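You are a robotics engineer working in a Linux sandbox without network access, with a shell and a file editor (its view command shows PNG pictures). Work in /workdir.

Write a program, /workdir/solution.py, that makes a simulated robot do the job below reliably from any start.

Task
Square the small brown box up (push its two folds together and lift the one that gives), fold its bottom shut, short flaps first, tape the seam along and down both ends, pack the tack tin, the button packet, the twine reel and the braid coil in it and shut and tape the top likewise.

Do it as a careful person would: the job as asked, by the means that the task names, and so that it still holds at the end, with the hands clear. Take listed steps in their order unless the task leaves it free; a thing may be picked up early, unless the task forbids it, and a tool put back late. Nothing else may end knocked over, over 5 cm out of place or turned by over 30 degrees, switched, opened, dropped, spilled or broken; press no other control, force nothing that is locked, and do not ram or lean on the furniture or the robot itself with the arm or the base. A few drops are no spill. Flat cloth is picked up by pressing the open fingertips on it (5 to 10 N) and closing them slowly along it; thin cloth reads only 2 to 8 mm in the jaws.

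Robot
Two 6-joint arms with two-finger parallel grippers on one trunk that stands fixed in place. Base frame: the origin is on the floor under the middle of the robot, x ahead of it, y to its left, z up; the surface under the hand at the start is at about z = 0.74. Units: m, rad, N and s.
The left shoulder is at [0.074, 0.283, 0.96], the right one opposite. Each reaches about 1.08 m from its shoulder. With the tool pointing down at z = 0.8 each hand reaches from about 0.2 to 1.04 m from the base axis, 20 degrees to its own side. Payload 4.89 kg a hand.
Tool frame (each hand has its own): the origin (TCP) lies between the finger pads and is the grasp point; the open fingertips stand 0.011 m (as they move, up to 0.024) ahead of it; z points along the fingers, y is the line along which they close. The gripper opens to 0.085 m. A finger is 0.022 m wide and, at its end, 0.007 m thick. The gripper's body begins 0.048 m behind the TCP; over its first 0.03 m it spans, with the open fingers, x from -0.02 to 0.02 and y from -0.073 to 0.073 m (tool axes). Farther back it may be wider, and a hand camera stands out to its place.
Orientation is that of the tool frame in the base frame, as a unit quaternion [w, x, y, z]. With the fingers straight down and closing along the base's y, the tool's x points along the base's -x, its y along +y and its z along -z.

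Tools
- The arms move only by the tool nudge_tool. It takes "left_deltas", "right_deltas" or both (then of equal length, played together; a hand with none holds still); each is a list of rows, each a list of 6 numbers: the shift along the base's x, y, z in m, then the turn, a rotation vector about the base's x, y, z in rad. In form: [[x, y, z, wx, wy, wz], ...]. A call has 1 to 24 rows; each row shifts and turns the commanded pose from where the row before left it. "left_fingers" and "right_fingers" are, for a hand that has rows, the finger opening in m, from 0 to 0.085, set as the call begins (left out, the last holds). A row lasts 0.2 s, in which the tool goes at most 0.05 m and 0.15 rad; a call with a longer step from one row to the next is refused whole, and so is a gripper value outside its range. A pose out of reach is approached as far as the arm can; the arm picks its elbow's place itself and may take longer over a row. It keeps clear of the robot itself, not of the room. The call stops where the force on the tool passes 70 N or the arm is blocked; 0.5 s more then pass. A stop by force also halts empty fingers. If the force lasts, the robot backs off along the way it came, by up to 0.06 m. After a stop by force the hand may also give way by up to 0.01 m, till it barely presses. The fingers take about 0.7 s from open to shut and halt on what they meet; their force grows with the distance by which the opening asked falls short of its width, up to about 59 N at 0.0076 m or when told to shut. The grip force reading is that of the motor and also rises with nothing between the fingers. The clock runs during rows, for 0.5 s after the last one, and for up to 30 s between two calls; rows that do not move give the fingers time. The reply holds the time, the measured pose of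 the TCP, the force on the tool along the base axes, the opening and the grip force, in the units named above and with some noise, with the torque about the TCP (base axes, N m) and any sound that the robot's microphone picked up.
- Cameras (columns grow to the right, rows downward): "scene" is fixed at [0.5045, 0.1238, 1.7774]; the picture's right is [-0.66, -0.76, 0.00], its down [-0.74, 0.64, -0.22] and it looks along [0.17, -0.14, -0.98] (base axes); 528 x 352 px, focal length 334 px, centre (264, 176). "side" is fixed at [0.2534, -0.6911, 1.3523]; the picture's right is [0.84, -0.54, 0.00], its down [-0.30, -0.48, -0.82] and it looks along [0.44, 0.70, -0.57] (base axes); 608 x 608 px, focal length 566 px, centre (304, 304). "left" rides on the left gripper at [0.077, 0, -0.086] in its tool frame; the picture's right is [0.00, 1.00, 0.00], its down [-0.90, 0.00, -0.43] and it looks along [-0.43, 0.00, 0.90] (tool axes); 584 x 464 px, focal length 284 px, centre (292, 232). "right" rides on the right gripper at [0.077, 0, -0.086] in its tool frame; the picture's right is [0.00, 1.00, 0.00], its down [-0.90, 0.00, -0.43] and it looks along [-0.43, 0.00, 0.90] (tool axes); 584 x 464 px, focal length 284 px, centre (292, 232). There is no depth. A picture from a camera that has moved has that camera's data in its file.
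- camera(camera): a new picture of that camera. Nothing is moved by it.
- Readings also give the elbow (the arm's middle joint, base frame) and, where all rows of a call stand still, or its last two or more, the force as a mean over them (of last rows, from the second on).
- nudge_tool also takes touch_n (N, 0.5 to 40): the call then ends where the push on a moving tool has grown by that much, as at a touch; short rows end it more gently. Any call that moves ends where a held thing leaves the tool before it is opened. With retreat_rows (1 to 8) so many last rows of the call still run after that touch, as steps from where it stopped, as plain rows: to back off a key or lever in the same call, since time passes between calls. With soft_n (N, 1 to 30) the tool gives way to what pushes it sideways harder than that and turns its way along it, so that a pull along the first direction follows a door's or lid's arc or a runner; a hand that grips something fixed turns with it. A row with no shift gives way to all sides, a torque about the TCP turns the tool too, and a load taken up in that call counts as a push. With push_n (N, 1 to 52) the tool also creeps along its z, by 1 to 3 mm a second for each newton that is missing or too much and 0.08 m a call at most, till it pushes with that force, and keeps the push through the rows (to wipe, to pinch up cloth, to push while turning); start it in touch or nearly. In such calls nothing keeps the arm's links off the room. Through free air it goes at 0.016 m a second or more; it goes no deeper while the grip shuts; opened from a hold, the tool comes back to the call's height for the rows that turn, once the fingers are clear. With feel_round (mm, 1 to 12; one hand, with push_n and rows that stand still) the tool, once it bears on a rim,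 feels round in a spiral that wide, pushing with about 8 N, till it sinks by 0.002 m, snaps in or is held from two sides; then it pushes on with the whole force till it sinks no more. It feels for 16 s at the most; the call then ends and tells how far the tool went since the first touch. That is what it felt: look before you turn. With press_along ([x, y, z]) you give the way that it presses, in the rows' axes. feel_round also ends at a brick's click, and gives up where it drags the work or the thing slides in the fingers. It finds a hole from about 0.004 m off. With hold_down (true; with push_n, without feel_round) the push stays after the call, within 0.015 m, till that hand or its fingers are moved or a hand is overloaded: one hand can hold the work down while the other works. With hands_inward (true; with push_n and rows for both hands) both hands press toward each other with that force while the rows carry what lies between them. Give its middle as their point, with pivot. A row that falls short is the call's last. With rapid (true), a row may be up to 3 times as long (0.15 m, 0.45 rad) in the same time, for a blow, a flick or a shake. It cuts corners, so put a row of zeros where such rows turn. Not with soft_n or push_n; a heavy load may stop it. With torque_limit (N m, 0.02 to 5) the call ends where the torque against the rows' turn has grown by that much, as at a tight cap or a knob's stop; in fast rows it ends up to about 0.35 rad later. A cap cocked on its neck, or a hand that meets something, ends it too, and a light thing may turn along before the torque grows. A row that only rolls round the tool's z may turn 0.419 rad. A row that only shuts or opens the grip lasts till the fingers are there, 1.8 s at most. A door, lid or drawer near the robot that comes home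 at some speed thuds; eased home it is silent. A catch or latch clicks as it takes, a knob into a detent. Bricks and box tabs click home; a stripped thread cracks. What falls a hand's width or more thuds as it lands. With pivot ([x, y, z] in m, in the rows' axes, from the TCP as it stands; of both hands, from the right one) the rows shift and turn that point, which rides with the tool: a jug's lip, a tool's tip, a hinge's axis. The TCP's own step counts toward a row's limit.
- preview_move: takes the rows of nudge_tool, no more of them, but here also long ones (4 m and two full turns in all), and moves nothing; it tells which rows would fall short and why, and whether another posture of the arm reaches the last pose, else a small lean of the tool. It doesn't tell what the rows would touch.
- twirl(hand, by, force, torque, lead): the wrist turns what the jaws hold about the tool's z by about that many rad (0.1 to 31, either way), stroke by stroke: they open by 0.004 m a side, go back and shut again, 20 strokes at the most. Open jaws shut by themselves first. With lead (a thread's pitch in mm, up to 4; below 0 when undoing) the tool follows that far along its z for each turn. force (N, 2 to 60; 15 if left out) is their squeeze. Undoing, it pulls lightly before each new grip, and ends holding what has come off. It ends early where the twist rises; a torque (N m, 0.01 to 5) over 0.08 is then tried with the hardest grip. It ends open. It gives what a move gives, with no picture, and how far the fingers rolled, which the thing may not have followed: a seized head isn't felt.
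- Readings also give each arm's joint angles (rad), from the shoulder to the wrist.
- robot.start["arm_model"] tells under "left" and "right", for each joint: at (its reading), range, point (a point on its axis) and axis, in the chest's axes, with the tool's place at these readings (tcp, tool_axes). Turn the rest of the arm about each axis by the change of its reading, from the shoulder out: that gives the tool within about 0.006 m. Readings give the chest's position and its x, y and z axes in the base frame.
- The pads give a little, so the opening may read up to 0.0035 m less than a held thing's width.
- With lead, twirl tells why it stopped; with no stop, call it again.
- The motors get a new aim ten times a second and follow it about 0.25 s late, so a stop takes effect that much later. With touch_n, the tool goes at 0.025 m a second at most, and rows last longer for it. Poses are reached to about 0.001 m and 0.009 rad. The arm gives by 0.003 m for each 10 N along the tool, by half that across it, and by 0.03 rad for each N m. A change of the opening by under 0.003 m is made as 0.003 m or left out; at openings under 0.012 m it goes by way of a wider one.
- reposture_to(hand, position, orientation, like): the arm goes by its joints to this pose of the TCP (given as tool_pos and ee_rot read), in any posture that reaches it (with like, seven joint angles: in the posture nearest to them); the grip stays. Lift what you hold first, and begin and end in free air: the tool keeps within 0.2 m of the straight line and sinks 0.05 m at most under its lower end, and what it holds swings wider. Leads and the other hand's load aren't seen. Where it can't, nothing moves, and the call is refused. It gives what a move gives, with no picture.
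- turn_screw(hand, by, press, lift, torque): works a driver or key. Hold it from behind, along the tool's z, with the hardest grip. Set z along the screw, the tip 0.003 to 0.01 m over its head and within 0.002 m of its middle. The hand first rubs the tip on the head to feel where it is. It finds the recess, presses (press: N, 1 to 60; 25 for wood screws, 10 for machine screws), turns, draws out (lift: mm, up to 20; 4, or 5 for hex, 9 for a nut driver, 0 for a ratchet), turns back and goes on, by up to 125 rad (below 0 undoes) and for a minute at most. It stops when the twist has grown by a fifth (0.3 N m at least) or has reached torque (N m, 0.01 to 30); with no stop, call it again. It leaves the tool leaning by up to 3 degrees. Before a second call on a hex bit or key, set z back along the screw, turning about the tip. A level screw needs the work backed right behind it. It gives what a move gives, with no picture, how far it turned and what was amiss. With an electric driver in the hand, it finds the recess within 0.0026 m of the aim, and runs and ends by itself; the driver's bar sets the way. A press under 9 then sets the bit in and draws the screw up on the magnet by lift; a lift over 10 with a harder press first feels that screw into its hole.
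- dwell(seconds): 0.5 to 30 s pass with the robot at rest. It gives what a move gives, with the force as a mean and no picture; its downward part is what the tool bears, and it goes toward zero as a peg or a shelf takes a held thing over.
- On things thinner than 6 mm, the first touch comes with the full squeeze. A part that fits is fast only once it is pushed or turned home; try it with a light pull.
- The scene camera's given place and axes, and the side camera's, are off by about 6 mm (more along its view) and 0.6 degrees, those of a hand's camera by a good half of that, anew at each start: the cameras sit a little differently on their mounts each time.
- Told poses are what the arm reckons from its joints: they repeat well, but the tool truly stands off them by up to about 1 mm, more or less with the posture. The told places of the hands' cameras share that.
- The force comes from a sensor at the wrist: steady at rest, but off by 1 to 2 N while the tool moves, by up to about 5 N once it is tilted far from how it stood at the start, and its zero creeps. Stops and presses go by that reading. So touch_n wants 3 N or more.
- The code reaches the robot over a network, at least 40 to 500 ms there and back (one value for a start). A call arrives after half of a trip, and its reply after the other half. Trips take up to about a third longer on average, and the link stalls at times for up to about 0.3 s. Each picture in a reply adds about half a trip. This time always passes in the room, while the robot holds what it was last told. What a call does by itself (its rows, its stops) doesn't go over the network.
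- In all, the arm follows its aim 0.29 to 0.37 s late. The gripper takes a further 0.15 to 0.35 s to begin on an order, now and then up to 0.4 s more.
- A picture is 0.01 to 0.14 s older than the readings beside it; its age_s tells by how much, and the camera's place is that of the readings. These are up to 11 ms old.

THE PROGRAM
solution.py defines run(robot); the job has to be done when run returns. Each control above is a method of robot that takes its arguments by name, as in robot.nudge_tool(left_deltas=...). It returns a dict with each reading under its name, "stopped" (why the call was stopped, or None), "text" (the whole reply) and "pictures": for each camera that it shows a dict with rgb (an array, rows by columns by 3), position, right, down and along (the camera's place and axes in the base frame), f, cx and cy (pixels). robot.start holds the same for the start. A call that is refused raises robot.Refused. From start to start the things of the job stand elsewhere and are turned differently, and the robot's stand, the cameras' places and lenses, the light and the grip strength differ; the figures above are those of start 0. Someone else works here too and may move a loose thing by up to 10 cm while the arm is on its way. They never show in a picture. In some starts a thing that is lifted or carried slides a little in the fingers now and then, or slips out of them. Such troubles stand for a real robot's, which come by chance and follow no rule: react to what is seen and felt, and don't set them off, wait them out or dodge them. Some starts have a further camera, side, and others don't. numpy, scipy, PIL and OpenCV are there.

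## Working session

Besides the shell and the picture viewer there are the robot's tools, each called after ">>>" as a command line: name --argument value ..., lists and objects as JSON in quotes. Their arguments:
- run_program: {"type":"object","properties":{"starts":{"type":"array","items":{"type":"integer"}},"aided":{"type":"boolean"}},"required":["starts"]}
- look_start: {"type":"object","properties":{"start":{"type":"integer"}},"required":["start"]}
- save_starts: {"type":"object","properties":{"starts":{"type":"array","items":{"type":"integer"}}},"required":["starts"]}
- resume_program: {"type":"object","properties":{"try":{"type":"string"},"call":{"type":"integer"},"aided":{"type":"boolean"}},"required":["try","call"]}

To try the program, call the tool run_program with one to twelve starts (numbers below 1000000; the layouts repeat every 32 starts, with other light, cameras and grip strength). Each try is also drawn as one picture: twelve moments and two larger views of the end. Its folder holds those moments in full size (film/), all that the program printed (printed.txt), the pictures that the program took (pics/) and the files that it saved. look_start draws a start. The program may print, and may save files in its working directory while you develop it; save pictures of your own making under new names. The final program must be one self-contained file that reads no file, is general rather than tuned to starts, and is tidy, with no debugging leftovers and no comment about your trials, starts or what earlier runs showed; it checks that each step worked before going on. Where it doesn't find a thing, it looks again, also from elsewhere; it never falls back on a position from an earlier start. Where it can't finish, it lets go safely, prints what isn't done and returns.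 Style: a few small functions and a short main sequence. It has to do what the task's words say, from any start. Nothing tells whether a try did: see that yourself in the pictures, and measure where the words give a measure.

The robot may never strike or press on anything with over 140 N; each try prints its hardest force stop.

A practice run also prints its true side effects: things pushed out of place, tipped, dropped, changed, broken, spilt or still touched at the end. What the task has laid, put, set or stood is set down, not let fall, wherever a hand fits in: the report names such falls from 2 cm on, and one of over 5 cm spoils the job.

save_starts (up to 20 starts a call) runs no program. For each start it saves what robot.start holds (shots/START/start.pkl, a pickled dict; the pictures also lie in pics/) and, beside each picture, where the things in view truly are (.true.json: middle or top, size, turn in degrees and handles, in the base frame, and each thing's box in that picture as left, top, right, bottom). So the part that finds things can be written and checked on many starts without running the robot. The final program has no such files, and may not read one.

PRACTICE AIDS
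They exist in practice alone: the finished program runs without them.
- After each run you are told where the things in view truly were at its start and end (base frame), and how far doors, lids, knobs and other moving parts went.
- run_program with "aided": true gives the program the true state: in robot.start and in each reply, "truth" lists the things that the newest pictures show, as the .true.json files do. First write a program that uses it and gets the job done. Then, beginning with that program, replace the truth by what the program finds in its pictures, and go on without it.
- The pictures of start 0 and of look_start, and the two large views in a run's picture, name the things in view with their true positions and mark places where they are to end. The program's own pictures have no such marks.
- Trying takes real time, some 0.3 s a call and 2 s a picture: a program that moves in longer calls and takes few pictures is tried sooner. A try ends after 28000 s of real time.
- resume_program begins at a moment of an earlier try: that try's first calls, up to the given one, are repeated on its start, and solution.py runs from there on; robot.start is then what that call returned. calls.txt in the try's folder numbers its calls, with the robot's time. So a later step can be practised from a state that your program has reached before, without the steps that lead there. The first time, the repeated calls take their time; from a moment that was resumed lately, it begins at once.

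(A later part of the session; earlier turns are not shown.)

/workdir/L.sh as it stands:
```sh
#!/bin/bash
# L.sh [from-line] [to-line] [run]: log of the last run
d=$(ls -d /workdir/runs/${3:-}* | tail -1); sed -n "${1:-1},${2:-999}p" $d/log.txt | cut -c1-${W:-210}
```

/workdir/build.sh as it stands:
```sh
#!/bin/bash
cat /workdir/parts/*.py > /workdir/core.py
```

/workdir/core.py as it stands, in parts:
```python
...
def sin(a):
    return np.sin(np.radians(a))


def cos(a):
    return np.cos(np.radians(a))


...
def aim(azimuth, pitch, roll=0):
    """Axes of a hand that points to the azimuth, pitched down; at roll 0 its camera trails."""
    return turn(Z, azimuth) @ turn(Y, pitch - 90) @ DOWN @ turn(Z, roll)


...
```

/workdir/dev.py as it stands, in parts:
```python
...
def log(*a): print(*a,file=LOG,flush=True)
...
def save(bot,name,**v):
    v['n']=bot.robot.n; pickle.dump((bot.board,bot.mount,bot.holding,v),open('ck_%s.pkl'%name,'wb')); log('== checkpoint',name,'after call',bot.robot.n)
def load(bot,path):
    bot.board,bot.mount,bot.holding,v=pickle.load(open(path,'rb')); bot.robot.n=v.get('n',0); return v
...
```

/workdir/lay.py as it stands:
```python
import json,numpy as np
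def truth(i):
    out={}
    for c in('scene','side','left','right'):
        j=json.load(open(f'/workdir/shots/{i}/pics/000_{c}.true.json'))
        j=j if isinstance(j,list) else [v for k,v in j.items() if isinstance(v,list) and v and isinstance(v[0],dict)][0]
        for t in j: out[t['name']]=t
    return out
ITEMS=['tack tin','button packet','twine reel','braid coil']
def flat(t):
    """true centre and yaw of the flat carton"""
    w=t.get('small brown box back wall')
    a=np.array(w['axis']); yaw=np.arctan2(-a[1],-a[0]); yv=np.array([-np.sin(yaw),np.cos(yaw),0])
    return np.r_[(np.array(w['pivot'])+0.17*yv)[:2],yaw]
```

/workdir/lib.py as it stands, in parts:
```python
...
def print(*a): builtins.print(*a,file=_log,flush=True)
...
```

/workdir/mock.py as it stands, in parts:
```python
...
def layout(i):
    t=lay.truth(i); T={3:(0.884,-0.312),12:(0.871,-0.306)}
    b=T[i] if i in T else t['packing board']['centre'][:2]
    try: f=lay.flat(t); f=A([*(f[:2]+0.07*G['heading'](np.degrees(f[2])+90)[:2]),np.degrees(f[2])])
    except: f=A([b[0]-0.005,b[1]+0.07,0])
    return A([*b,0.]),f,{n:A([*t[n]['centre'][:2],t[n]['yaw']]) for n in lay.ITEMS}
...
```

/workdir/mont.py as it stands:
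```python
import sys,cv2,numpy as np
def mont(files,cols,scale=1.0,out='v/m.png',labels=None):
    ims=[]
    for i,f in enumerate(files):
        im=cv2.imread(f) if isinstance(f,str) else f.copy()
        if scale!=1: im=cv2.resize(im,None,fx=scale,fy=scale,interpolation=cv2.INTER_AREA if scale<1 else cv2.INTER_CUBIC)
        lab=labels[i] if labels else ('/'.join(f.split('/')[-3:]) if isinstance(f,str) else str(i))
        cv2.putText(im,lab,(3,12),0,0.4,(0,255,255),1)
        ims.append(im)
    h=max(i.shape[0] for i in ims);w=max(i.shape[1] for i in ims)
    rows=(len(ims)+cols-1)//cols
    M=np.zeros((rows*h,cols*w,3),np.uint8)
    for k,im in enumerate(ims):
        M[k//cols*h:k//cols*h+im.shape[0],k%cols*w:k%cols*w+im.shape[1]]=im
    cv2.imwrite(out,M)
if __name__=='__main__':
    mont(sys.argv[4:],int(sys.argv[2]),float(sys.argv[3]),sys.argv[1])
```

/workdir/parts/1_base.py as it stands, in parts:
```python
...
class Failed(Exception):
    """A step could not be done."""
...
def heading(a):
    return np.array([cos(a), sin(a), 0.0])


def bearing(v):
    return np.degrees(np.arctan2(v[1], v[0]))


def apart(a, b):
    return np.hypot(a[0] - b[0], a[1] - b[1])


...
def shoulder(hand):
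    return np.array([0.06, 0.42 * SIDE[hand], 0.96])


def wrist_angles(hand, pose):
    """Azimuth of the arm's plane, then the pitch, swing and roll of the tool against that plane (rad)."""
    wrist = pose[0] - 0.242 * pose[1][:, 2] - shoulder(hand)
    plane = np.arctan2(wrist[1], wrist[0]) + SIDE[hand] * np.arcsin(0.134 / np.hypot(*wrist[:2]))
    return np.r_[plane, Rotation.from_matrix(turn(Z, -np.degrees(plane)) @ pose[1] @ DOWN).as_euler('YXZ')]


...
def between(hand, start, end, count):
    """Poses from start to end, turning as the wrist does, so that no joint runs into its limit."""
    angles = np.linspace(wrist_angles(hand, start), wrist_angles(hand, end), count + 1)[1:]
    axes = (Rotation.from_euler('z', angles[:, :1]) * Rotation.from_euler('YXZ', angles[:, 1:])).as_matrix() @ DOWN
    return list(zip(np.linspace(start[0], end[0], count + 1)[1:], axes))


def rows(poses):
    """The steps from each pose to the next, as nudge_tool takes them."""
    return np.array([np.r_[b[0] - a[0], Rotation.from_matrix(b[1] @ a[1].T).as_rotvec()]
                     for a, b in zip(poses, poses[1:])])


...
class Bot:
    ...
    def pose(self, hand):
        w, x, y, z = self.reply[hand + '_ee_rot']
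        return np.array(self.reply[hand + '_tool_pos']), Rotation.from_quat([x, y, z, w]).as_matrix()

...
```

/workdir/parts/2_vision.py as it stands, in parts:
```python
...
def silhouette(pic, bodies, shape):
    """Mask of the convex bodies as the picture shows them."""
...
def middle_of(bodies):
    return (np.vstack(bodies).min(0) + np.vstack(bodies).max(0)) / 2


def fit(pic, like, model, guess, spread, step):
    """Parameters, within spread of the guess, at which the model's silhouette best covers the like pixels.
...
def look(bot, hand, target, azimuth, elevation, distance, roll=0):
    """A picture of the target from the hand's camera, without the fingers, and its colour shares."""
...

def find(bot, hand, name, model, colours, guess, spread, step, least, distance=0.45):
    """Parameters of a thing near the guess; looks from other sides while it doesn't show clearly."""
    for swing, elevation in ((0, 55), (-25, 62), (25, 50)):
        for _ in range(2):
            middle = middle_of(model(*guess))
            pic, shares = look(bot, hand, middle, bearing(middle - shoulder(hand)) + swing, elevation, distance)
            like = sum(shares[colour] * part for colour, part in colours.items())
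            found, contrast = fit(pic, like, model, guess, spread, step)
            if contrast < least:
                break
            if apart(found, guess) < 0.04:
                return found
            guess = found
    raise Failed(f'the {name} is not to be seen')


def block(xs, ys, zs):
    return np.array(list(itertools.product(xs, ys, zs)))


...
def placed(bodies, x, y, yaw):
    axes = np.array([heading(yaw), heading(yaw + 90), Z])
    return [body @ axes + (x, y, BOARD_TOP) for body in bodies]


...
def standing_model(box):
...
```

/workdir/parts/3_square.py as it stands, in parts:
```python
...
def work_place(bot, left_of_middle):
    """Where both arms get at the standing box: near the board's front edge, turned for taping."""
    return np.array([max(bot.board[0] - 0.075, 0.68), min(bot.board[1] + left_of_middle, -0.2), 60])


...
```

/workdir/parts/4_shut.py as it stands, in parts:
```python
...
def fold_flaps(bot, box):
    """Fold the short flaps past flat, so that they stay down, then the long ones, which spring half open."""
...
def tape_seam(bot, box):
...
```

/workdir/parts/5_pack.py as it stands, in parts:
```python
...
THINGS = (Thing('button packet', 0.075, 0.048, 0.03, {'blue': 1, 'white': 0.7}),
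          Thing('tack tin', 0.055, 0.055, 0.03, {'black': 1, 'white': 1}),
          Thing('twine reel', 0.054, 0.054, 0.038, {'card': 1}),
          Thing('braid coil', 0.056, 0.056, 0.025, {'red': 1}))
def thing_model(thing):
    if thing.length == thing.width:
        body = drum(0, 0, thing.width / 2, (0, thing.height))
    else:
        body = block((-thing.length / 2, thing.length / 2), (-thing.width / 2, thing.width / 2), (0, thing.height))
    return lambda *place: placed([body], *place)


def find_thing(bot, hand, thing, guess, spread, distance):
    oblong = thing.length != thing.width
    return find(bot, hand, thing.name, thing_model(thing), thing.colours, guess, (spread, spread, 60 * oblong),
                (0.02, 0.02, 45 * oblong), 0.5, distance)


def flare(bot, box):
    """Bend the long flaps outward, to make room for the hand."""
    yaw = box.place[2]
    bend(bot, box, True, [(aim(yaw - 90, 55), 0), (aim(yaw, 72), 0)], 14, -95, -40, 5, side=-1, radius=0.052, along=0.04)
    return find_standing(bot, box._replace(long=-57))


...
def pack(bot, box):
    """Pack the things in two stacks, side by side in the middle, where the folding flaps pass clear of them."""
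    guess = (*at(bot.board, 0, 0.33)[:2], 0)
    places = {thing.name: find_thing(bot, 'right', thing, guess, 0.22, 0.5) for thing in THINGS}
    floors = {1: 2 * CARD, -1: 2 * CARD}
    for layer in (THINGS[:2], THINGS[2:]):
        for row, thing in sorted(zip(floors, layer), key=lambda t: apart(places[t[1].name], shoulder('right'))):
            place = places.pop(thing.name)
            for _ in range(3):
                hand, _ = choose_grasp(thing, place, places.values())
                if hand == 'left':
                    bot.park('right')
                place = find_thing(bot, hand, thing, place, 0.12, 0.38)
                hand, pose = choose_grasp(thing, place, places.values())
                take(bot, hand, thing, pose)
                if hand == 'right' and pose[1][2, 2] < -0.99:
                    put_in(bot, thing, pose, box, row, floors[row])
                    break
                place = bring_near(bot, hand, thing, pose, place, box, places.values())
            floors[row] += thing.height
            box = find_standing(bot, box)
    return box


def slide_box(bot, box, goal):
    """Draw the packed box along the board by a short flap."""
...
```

```bash
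cd /workdir && ./L.sh
```

```text
143 t400 bend:587 |l [.659 -.246 .947] F[1 -1 -1] w0.0 g38 |r [.616 -.343 .947] F[0 -1 -1] w0.0 g37 in[.681 -.317 .754]/239/0
144 t403 bend:588 |l [.66 -.246 .911] F[0 -1 -1] |r [.616 -.342 .915] F[0 0 -1]
145 t408 bend:590 |l [.698 -.182 .87] F[0 -3 3] |r [.578 -.407 .869] F[1 2 4] in[.675 -.326 .754]/239/0 ft=-93 kt=-91
146 t414 bend:594
147 t416 bend:595 |l [.684 -.205 .91] F[1 0 -2] |r [.592 -.383 .915] F[0 0 -1] ft=-54 kt=-53
148 t417 bend:596 |l [.684 -.205 .946] F[1 -1 -2] |r [.591 -.384 .948] F[0 0 -1]
149 t421 bend:597 |l [.52 .441 1.11] F[0 0 0]
150 t424 find_standing:357 |r [.529 -.341 1.152] F[0 0 -1]
151 t0 find_standing:357 cam right
   FIT1 [0.6734, -0.3252, 58.75] q=0.92
== checkpoint flare after call 151
152 t427 find_thing:741 |r [.585 -.056 1.126] F[0 0 0]
153 t0 find_thing:741 cam right
   FIT2 [0.7211, 0.1091, -90.0] q=0.65
154 t429 find_thing:741 |r [.58 -.003 1.126] F[0 0 -1]
155 t0 find_thing:741 cam right
   FIT3 [0.7205, 0.1109, -90.0] q=0.66
156 t431 find_thing:741 |r [.585 -.056 1.126] F[0 -1 -2]
157 t0 find_thing:741 cam right
   FIT4 [0.6195, 0.0694, 0.0] q=0.82
158 t433 find_thing:741 |r [.484 -.049 1.125] F[1 0 -1]
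159 t0 find_thing:741 cam right
   FIT5 [0.437, 0.1444, 0.0] q=0.41
160 t435 find_thing:741 |r [.49 .032 1.145] F[0 -1 -1]
161 t0 find_thing:741 cam right
   FIT6 [0.4305, 0.2184, 0.0] q=0.55
162 t438 find_thing:741 |r [.32 .142 1.145] F[0 -1 -1]
163 t0 find_thing:741 cam right
   FIT7 [0.3345, 0.2678, 0.0] q=0.60
164 t441 find_thing:741 |r [.347 .057 1.108] F[0 0 -1]
165 t0 find_thing:741 cam right
   FIT8 [0.0558, 0.0666, 0.0] q=-0.00
EXC Failed('the tack tin is not to be seen')
```

```bash
cd /workdir && python3 mont.py v/a.png 2 1 runs/035_start5/fit0[1345].jpg
```

```text
(no output)
```

View /workdir/v/a.png

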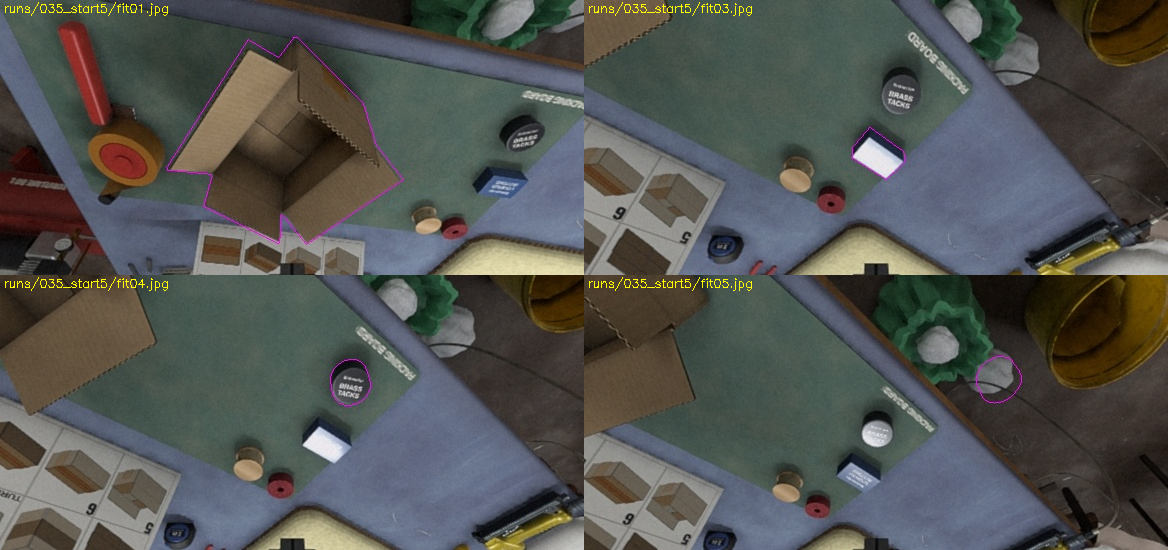

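```bash
cd /workdir && python3 - <<'E'
import lay,numpy as np,mock
for n in lay.ITEMS:
    R=[]
    for i in range(32):
        b,f,it=mock.layout(i); t=lay.truth(i); R.append([*(it[n][:2]-b[:2]),t[n]['centre'][2]])
    R=np.array(R); print(n,R.min(0).round(3),R.max(0).round(3),np.sort(R[:,1])[-5:].round(3),np.sort(R[:,1])[:4].round(3))
O=[]
for i in range(32):
    b,f,it=mock.layout(i); t=lay.truth(i)
    for n,x in t.items():
        if 'centre' in x and n not in lay.ITEMS and not any(w in n for w in('box','board','gun','leaflet')):
            d=np.array(x['centre'][:2])-b[:2]
            if abs(d[0])<0.33 and abs(d[1])<0.7: O.append((i,n,d.round(2).tolist()))
print(O)
print([ (i,lay.truth(i)['packing board']['yaw']) for i in range(32) if 'packing board' in lay.truth(i) and abs(lay.truth(i)['packing board']['yaw']+90)>0.5])
E
```

```text
tack tin [-0.169  0.179  0.759] [0.04  0.454 0.761] [0.429 0.437 0.444 0.451 0.454] [0.179 0.214 0.219 0.221]
button packet [-0.166  0.219  0.759] [0.013 0.456 0.761] [0.42  0.421 0.426 0.433 0.456] [0.219 0.247 0.254 0.266]
twine reel [0.072 0.197 0.765] [0.16  0.333 0.765] [0.299 0.301 0.301 0.303 0.333] [0.197 0.206 0.211 0.214]
braid coil [0.051 0.224 0.756] [0.161 0.455 0.758] [0.427 0.429 0.446 0.449 0.455] [0.224 0.356 0.357 0.359]
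[]
[(9, -89.0), (14, -91.0), (15, -89.0), (18, -91.0), (21, -89.0), (23, -89.0), (25, -91.0), (31, -91.0)]
```

```bash
cd /workdir && python3 - <<'E'
import lay,numpy as np,mock,collections
for n in lay.ITEMS+['packing board','red tape gun','small brown box','small brown box left wall']:
    C=collections.defaultdict(list)
    for i in range(32):
        t=lay.truth(i)
        if n in t: C[(tuple(t[n].get('size',())),tuple(t[n].get('foot_top_z',())))].append(i)
    print(n,{k:(v if len(v)<8 else len(v)) for k,v in C.items()})
for i in range(32):
    b,f,it=mock.layout(i); t=lay.truth(i)
    m=max(it[n][1]-b[1] for n in it)
    if m>0.41: print(i,b[:2],round(m,3),'packing board' in t, (np.array(t['red tape gun']['centre'][:2])-b[:2]).round(3) if 'red tape gun' in t else '',end='; ')
E
```

```text
tack tin {((0.055, 0.055, 0.03), (0.738, 0.78)): [0], ((0.055, 0.055, 0.03), (0.746, 0.776)): 29, ((0.055, 0.055, 0.03), (0.739, 0.782)): [15], ((0.055, 0.055, 0.03), (0.739, 0.779)): [21]}
button packet {((0.075, 0.048, 0.03), (0.746, 0.776)): 31, ((0.075, 0.048, 0.03), (0.74, 0.778)): [8]}
twine reel {((0.054, 0.054, 0.038), (0.746, 0.784)): 32}
braid coil {((0.056, 0.056, 0.025), (0.746, 0.771)): 29, ((0.056, 0.056, 0.025), (0.738, 0.775)): [1], ((0.056, 0.056, 0.025), (0.739, 0.775)): [7], ((0.056, 0.056, 0.025), (0.738, 0.777)): [16]}
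packing board {((0.88, 0.36, 0.006), (0.74, 0.746)): 30}
red tape gun {((0.307, 0.125, 0.058), (0.746, 0.804)): 11}
small brown box {((0.2, 0.096, 0.004), (0.746, 0.749)): 26}
small brown box left wall {((), ()): 29}
0 [ 0.73 -0.18] 0.451 True ; 1 [ 0.78 -0.33] 0.455 True ; 7 [ 0.88 -0.23] 0.449 True [-0.002 -0.325]; 8 [ 0.78 -0.28] 0.456 True ; 9 [ 0.878 -0.302] 0.421 True ; 10 [ 0.83 -0.18] 0.417 True [-0.002 -0.325]; 11 [ 0.78 -0.13] 0.417 True ; 12 [ 0.871 -0.306] 0.433 False ; 14 [ 0.875 -0.292] 0.411 True [-0.005 -0.325]; 15 [ 0.876 -0.239] 0.444 True ; 16 [ 0.88 -0.33] 0.446 True ; 18 [ 0.778 -0.289] 0.427 True [-0.006 -0.324]; 20 [ 0.83 -0.23] 0.437 True ; 21 [ 0.724 -0.236] 0.454 True ; 22 [ 0.775 -0.236] 0.412 True [-0.004 -0.325]; 23 [ 0.782 -0.186] 0.429 True ; 26 [ 0.78 -0.28] 0.429 True ; 27 [ 0.772 -0.3  ] 0.415 True ; 28 [ 0.88 -0.28] 0.416 True ; 29 [ 0.78 -0.23] 0.421 True ; 30 [ 0.83 -0.28] 0.42 True [-0.002 -0.325]; 
```

```bash
cd /workdir
python3 - <<'E'
p='parts/2_vision.py'; s=open(p).read()
a=s.index("def find(bot"); b=s.index("def block(")
s=s[:a]+'''def find(bot, hand, name, model, colours, guess, spread, step, least, distance=0.45, area=None, hidden=()):
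    """Parameters of a thing near the guess; looks from other sides while it doesn't show clearly.

    Only what shows within the area, and not where the hidden bodies do, is taken for it.
    """
    for swing, elevation in ((0, 58), (-25, 68), (25, 50)):
        centre, around = guess, spread
        for _ in range(2):
            middle = middle_of(model(*centre))
            pic, shares = look(bot, hand, middle, bearing(middle - shoulder(hand)) + swing, elevation, distance)
            like = sum(shares[colour] * part for colour, part in colours.items())
            like *= (silhouette(pic, area, like.shape) if area else 1) * (1 - silhouette(pic, hidden, like.shape))
            found, contrast = fit(pic, like, model, centre, around, step)
            if contrast < least:
                break
            if apart(found, centre) < 0.04:
                return found
            centre, around = found, np.minimum(spread, step)
    raise Failed(f'the {name} is not to be seen')


'''+s[b:]
open(p,'w').write(s)
p='parts/5_pack.py'; s=open(p).read()
a=s.index("def find_thing"); b=s.index("def flare(")
s=s[:a]+'''def find_thing(bot, hand, thing, guess, spread, distance, hidden):
    oblong = thing.length != thing.width
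    area = placed([block((-0.2, 0.22), (-0.05, 0.58), (0, 0.04))], *bot.board)
    return find(bot, hand, thing.name, thing_model(thing), thing.colours, guess, (spread, spread, 60 * oblong),
                (0.02, 0.02, 45 * oblong), 0.5, distance, area, hidden)


'''+s[b:]
s=s.replace("""    places = {thing.name: find_thing(bot, 'right', thing, guess, 0.22, 0.5) for thing in THINGS}
""","""    places = {}
    for thing in THINGS:
        hidden = standing_model(box) + [thing_model(t)(*places[t.name])[0] for t in THINGS if t.name in places]
        places[thing.name] = find_thing(bot, 'right', thing, guess, 0.22, 0.5, hidden)
""")
s=s.replace("place = find_thing(bot, hand, thing, place, 0.12, 0.38)","hidden = standing_model(box) + [thing_model(t)(*places[t.name])[0] for t in THINGS if t.name in places]\n                place = find_thing(bot, hand, thing, place, 0.12, 0.38, hidden)")
open(p,'w').write(s)
E
./build.sh; cat > solution.py <<'E'
import sys; sys.path.insert(0,'/workdir')
from dev import *
def Lof(hand,pose):
    plane, pitch, swing, roll = np.degrees(wrist_angles(hand, pose))
    joint = pose[0] - 0.242 * pose[1][:, 2] - 0.1 * (cos(pitch) * heading(plane) - sin(pitch) * Z) - shoulder(hand)
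    return np.hypot(joint @ heading(plane), joint[2])
@guarded
def run(bot):
    box=load(bot,'/workdir/runs/035_start5/ck_flare.pkl')['box']
    for pitch in (35,60,90):
        ds=np.arange(0.8,1.12,0.004); P=[(shoulder('left')*[1,1,0]+d*heading(-20)+0.77*Z,aim(-25,pitch,180)) for d in ds]
        k=next(i for i,p in enumerate(P) if Lof('left',p)>0.79); P=P[k:k+12]
        r=bot.robot.r.preview_move(left_deltas=rows([bot.aimed['left']]+between('left',bot.aimed['left'],P[0],8)+P[1:]).tolist()); bot.robot.n+=1
        log(pitch,'rows 8..: d',ds[k],'L',np.array([Lof('left',p) for p in P])); log(r['text'][:400].replace('\n',' '))
    box = pack(bot, box); save(bot,'pack',box=box)
    box = slide_box(bot, box, work_place(bot, 0.05)); save(bot,'slide',box=box)
    box = fold_flaps(bot, box); save(bot,'fold2',box=box)
    box = tape_seam(bot, box); save(bot,'tape2',box=box)
E
```

```text
(no output)
```

>>> resume_program --try "035_start5" --call 151 --aided true

```text
start 5: the program ran to its end; ended at 592 s after 80 calls; force stops 0; side effects: none; picture: runs/036_start5/film.png
truly, at the start (base frame, m): small brown box middle [0.725, -0.21, 0.748], turned -90.0 degrees; tack tin middle [0.617, 0.068, 0.761], turned 115.0 degrees; small brown box inside top [0.683, -0.21, 0.819], turned -90.0 degrees; button packet middle [0.72, 0.11, 0.761], turned -90.0 degrees; twine reel middle [0.845, 0.021, 0.765], turned 82.0 degrees; braid coil middle [0.867, 0.107, 0.758], turned -62.0 degrees; small brown box back wall middle [0.725, -0.35, 0.757], turned to 178.0 degrees (shut 90.0, open 0.0); small brown box back bottom flap middle [0.641, -0.35, 0.757], turned to 0.0 degrees (shut 90.0, open 0.0); small brown box back top flap middle [0.809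, -0.35, 0.757], turned to 0.0 degrees (shut 90.0, open 0.0); packing board middle [0.73, -0.28, 0.743], turned -90.0 degrees; red tape gun middle [0.728, -0.605, 0.775], turned 0.0 degrees; small brown box front bottom flap middle [0.641, -0.21, 0.748], turned to 0.0 degrees (shut 90.0, open 0.0); small brown box left wall middle [0.725, -0.18, 0.754], turned to 2.0 degrees (shut 90.0, open 0.0); small brown box left bottom flap middle [0.645, -0.18, 0.754], turned to 0.0 degrees (shut 90.0, open 0.0); small brown box front top flap middle [0.809, -0.21, 0.748], turned to 0.0 degrees (shut 90.0, open 0.0); small brown box left top flap middle [0.805, -0.18, 0.754], turned to 0.0 degrees (shut 90.0, open 0.0)
truly, at the end (base frame, m): small brown box middle [0.637, -0.388, 0.796], turned 149.0 degrees; tack tin middle [0.658, -0.355, 0.765], turned 116.0 degrees; small brown box inside top [0.674, -0.326, 0.754], turned 149.0 degrees; button packet middle [0.69, -0.298, 0.768], turned -31.0 degrees; twine reel middle [0.69, -0.297, 0.802], turned -144.0 degrees; braid coil middle [0.87, 0.107, 0.758], turned -57.0 degrees; small brown box front top flap middle [0.623, -0.412, 0.865], turned to -53.5 degrees (shut 90.0, open 0.0); small brown box right top flap middle [0.587, -0.273, 0.876], turned to 0.9 degrees (shut 90.0, open 0.0); tape measure middle [1.162, -0.013, 0.773], turned -57.0 degrees; small brown box left top flap middle [0.761, -0.378, 0.876], turned to -0.1 degrees (shut 90.0, open 0.0); small brown box right wall middle [0.586, -0.273, 0.796], turned to 88.8 degrees (shut 90.0, open 0.0); small brown box back top flap middle [0.724, -0.239, 0.866], turned to -52.7 degrees (shut 90.0, open 0.0); seat foam middle [1.13, 0.4, 0.772]; small brown box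 front bottom flap middle [0.656, -0.357, 0.748], turned to 90.2 degrees (shut 90.0, open 0.0); bare seat pad middle [1.13, 0.4, 0.747], turned -94.0 degrees; small brown box right bottom flap middle [0.617, -0.291, 0.752], turned to 89.9 degrees (shut 90.0, open 0.0)
truly, parts that move: small brown box back wall turns from 90 (shut) to 0 (open) degrees: 178 at the start, 91.2 to 178 on the way, 91.2 at the end; small brown box back bottom flap turns from 90 (shut) to 0 (open) degrees: 0 at the start, 0 to 90.3 on the way, 90.2 at the end; small brown box back top flap turns from 90 (shut) to 0 (open) degrees: 0 at the start, -91.7 to 0.6 on the way, -52.7 at the end; small brown box front bottom flap turns from 90 (shut) to 0 (open) degrees: 0 at the start, 0 to 90.2 on the way, 90.2 at the end; small brown box left wall turns from 90 (shut) to 0 (open) degrees: 2 at the start, 2 to 88.8 on the way, 88.8 at the end; small brown box left bottom flap turns from 90 (shut) to 0 (open) degrees: 0 at the start, 0 to 89.9 on the way, 89.9 at the end; small brown box front top flap turns from 90 (shut) to 0 (open) degrees: 0 at the start, -93.1 to 0.3 on the way, -53.5 at the end; small brown box left top flap turns from 90 (shut) to 0 (open) degrees: 0 at the start, -0.1 to 0 on the way, -0.1 at the end
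EXC Failed('stopped in row 5 (left hand): the held thing left the tool; the commanded pose is now the measured one')
```

```bash
cd /workdir && W=400 ./L.sh 1 6;  ./L.sh 7 | grep -v ' cam '
```

```text
35 rows 8..: d 1.0480000000000003 L [0.792 0.796 0.8   0.804 0.808 0.812 0.816 0.82  0.824 0.828 0.832 0.836]
left hand would fall short: row 15, 16, 17, 18, 19 (row 15: joint 3 at its end (1 is at the shoulder); short by 0.004 m and 0.0 rad; no clear posture reaches the last pose from here)
60 rows 8..: d 1.0080000000000002 L [0.791 0.795 0.799 0.803 0.807 0.811 0.815 0.819 0.823 0.827 0.831 0.835]
left hand would fall short: row 16, 17, 18, 19 (row 16: joint 3 at its end (1 is at the shoulder); short by 0.006 m and 0.0 rad; no clear posture reaches the last pose from here)
90 rows 8..: d 0.9000000000000001 L [0.792 0.796 0.8   0.804 0.808 0.812 0.816 0.82  0.824 0.828 0.832 0.836]
left hand would fall short: row 16, 17, 18, 19 (row 16: joint 3 at its end (1 is at the shoulder); short by 0.006 m and 0.0 rad; no clear posture reaches the last pose from here; it does with the tool turned by [0.175, -0.489, 0.0] rad about the base axes)
155 t427 find_thing:747 |r [.602 -.046 1.134] F[0 0 -1] in[.674 -.326 .754]/239/0
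   FIT1 [0.7217, 0.1094, 91.4062] q=0.59
157 t429 find_thing:747 |r [.596 .009 1.133] F[0 0 -1]
   FIT2 [0.7211, 0.1106, 90.7031] q=0.61
159 t431 find_thing:747 |r [.602 -.046 1.133] F[0 0 -1]
   FIT3 [0.6189, 0.0691, 0.0] q=0.80
161 t433 find_thing:747 |r [.498 -.037 1.134] F[1 0 -1]
   FIT4 [0.6186, 0.0687, 0.0] q=0.86
163 t435 find_thing:747 |r [.601 -.047 1.138] F[0 0 -1]
   FIT5 [0.8436, 0.0206, 0.0] q=0.92
165 t437 find_thing:747 |r [.704 -.059 1.138] F[0 0 -1]
   FIT6 [0.8448, 0.0206, 0.0] q=0.93
167 t439 find_thing:747 |r [.601 -.046 1.131] F[0 0 -1]
   FIT7 [0.8667, 0.1059, 0.0] q=0.95
169 t441 find_thing:747 |r [.731 .018 1.131] F[0 0 -1]
   FIT8 [0.868, 0.1078, 0.0] q=0.95
171 t444 find_thing:747 |r [.545 .004 1.032] F[0 -1 -1]
   FIT9 [0.6183, 0.0684, 0.0] q=0.84
173 t450 take:783 |r [.604 .066 .875] F[0 -1 0] w77.6 g0
174 t451 take:783 |r [.619 .068 .813] F[0 -1 0]
175 t453 take:785 |r [.618 .068 .778] F[0 -1 0]
176 t456 take:787 |r [.618 .068 .778] F[0 -1 1] w55.2 g26
177 t458 take:790 |r [.618 .068 .838] F[0 0 -2] tin[.618 .067 .821]/115/0
178 t463 put_in:817 |r [.658 -.354 .972] F[1 0 -2] tin[.658 -.354 .955]/116/0
179 t467 set_down:794 |r [.657 -.354 .812] F[0 -1 -2] tin[.657 -.355 .794]/116/0
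180 t469 set_down:795 |r [.658 -.354 .782] F[0 -1 1] TOUCH tin[.658 -.355 .765]/116/0
181 t471 set_down:797 |r [.658 -.354 .782] F[0 -1 0] w66.8 g0
182 t474 put_in:819 |r [.656 -.353 .972] F[0 -1 -1]
183 t478 find_standing:362 |r [.54 -.347 1.159] F[0 -1 -2]
   FIT10 [0.673, -0.3247, 58.75] q=0.89
185 t482 find_thing:747 |r [.645 .049 1.032] F[0 -1 -1]
   FIT11 [0.7205, 0.11, 89.2969] q=0.61
187 t486 take:783 |r [.721 .109 .808] F[-1 -1 -1] w84.8 g0
188 t488 take:785 |r [.721 .109 .774] F[0 0 0]
189 t490 take:787 |r [.721 .109 .774] F[-1 -1 3] w74.0 g13
190 t492 take:790 |r [.72 .109 .833] F[0 -1 -2] packet[.719 .109 .82]/-90/0
191 t497 put_in:817 |r [.69 -.298 .967] F[1 -1 0] packet[.69 -.298 .954]/-31/0
192 t501 set_down:794 |r [.691 -.298 .807] F[0 -1 0] packet[.69 -.298 .794]/-31/0
193 t503 set_down:795 |r [.691 -.297 .782] F[0 -2 0] TOUCH packet[.69 -.298 .768]/-31/0
194 t506 set_down:797 |r [.691 -.297 .782] F[0 -1 0] w85.2 g0
195 t508 put_in:819 |r [.69 -.297 .966] F[0 0 -1]
196 t510 find_standing:362 |r [.539 -.346 1.159] F[1 0 -1]
   FIT12 [0.673, -0.3247, 58.5938] q=0.83
198 t513 pack:836 |r [.52 -.44 1.11] F[0 0 0]
199 t516 find_thing:747 |l [.757 .065 1.037] F[0 0 -1]
   FIT13 [0.848, 0.0231, 0.0] q=0.95
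201 t520 take:783 |l [.848 .024 .823] F[0 0 0] w76.0 g0
202 t522 take:785 |l [.848 .024 .788] F[0 0 0]
203 t525 take:787 |l [.848 .024 .788] F[0 0 0] w52.8 g17
204 t527 take:790 |l [.848 .024 .848] F[0 0 -1] reel[.848 .021 .825]/81/0
205 t530 bring_near:806 |l [.613 -.044 .847] F[0 0 0] reel[.612 -.047 .825]/68/0
206 t531 set_down:794 |l [.613 -.044 .812] F[0 0 0] reel[.612 -.047 .789]/68/0
207 t534 set_down:795 |l [.613 -.044 .787] F[0 0 1] TOUCH reel[.612 -.047 .765]/68/0
208 t536 set_down:797 |l [.613 -.044 .787] F[0 0 1] w66.0 g0
209 t538 bring_near:808 |l [.557 -.04 .986] F[0 0 0]
210 t541 bring_near:809 |l [.52 .441 1.11] F[0 0 0]
211 t544 find_thing:747 |r [.531 -.1 1.036] F[0 -1 0]
   FIT14 [0.6117, -0.0475, -13.3086] q=0.94
213 t549 take:783 |r [.61 -.048 .824] F[0 -1 0] w76.0 g0
214 t552 take:785 |r [.61 -.048 .788] F[1 0 0]
215 t554 take:787 |r [.61 -.048 .788] F[1 0 0] w53.6 g18
216 t556 take:790 |r [.61 -.048 .848] F[0 -1 -1] reel[.61 -.047 .825]/67/0
217 t562 put_in:817 |r [.652 -.226 .981] F[0 -1 -1] reel[.652 -.226 .958]/174/0
218 t564 put_in:817 |r [.69 -.296 .981] F[0 0 -1] reel[.69 -.297 .958]/-144/0
219 t567 set_down:794 |r [.69 -.296 .851] F[0 -1 0] reel[.69 -.297 .828]/-144/0
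220 t569 set_down:795 |r [.691 -.296 .825] F[0 -1 1] TOUCH reel[.69 -.297 .802]/-144/0
221 t571 set_down:797 |r [.691 -.296 .825] F[0 -1 0] w66.4 g0
222 t573 put_in:819 |r [.69 -.296 .98] F[0 -1 -1]
223 t576 find_standing:362 |r [.539 -.345 1.158] F[0 0 -1]
   FIT15 [0.673, -0.3247, 58.9062] q=0.86
225 t578 pack:836 |r [.519 -.44 1.111] F[0 0 0]
226 t581 find_thing:747 |l [.776 .143 1.029] F[0 0 -1]
   FIT16 [0.8705, 0.1091, 0.0] q=0.96
228 t585 take:783 |l [.87 .109 .809] F[0 0 1] w78.0 g0
229 t588 take:785 |l [.87 .109 .773] F[0 0 1]
230 t590 take:787 |l [.87 .109 .774] F[0 0 1] w55.6 g22
231 t592 take:790 |l [.87 .109 .834] F[0 0 0] STOP stopped in row 5 (left hand): the held thing left the tool; the commanded pose is now the measured one coil[.87 .107 .758]/-57/0
EXC Failed('stopped in row 5 (left hand): the held thing left the tool; the commanded pose is now the measured one')
```

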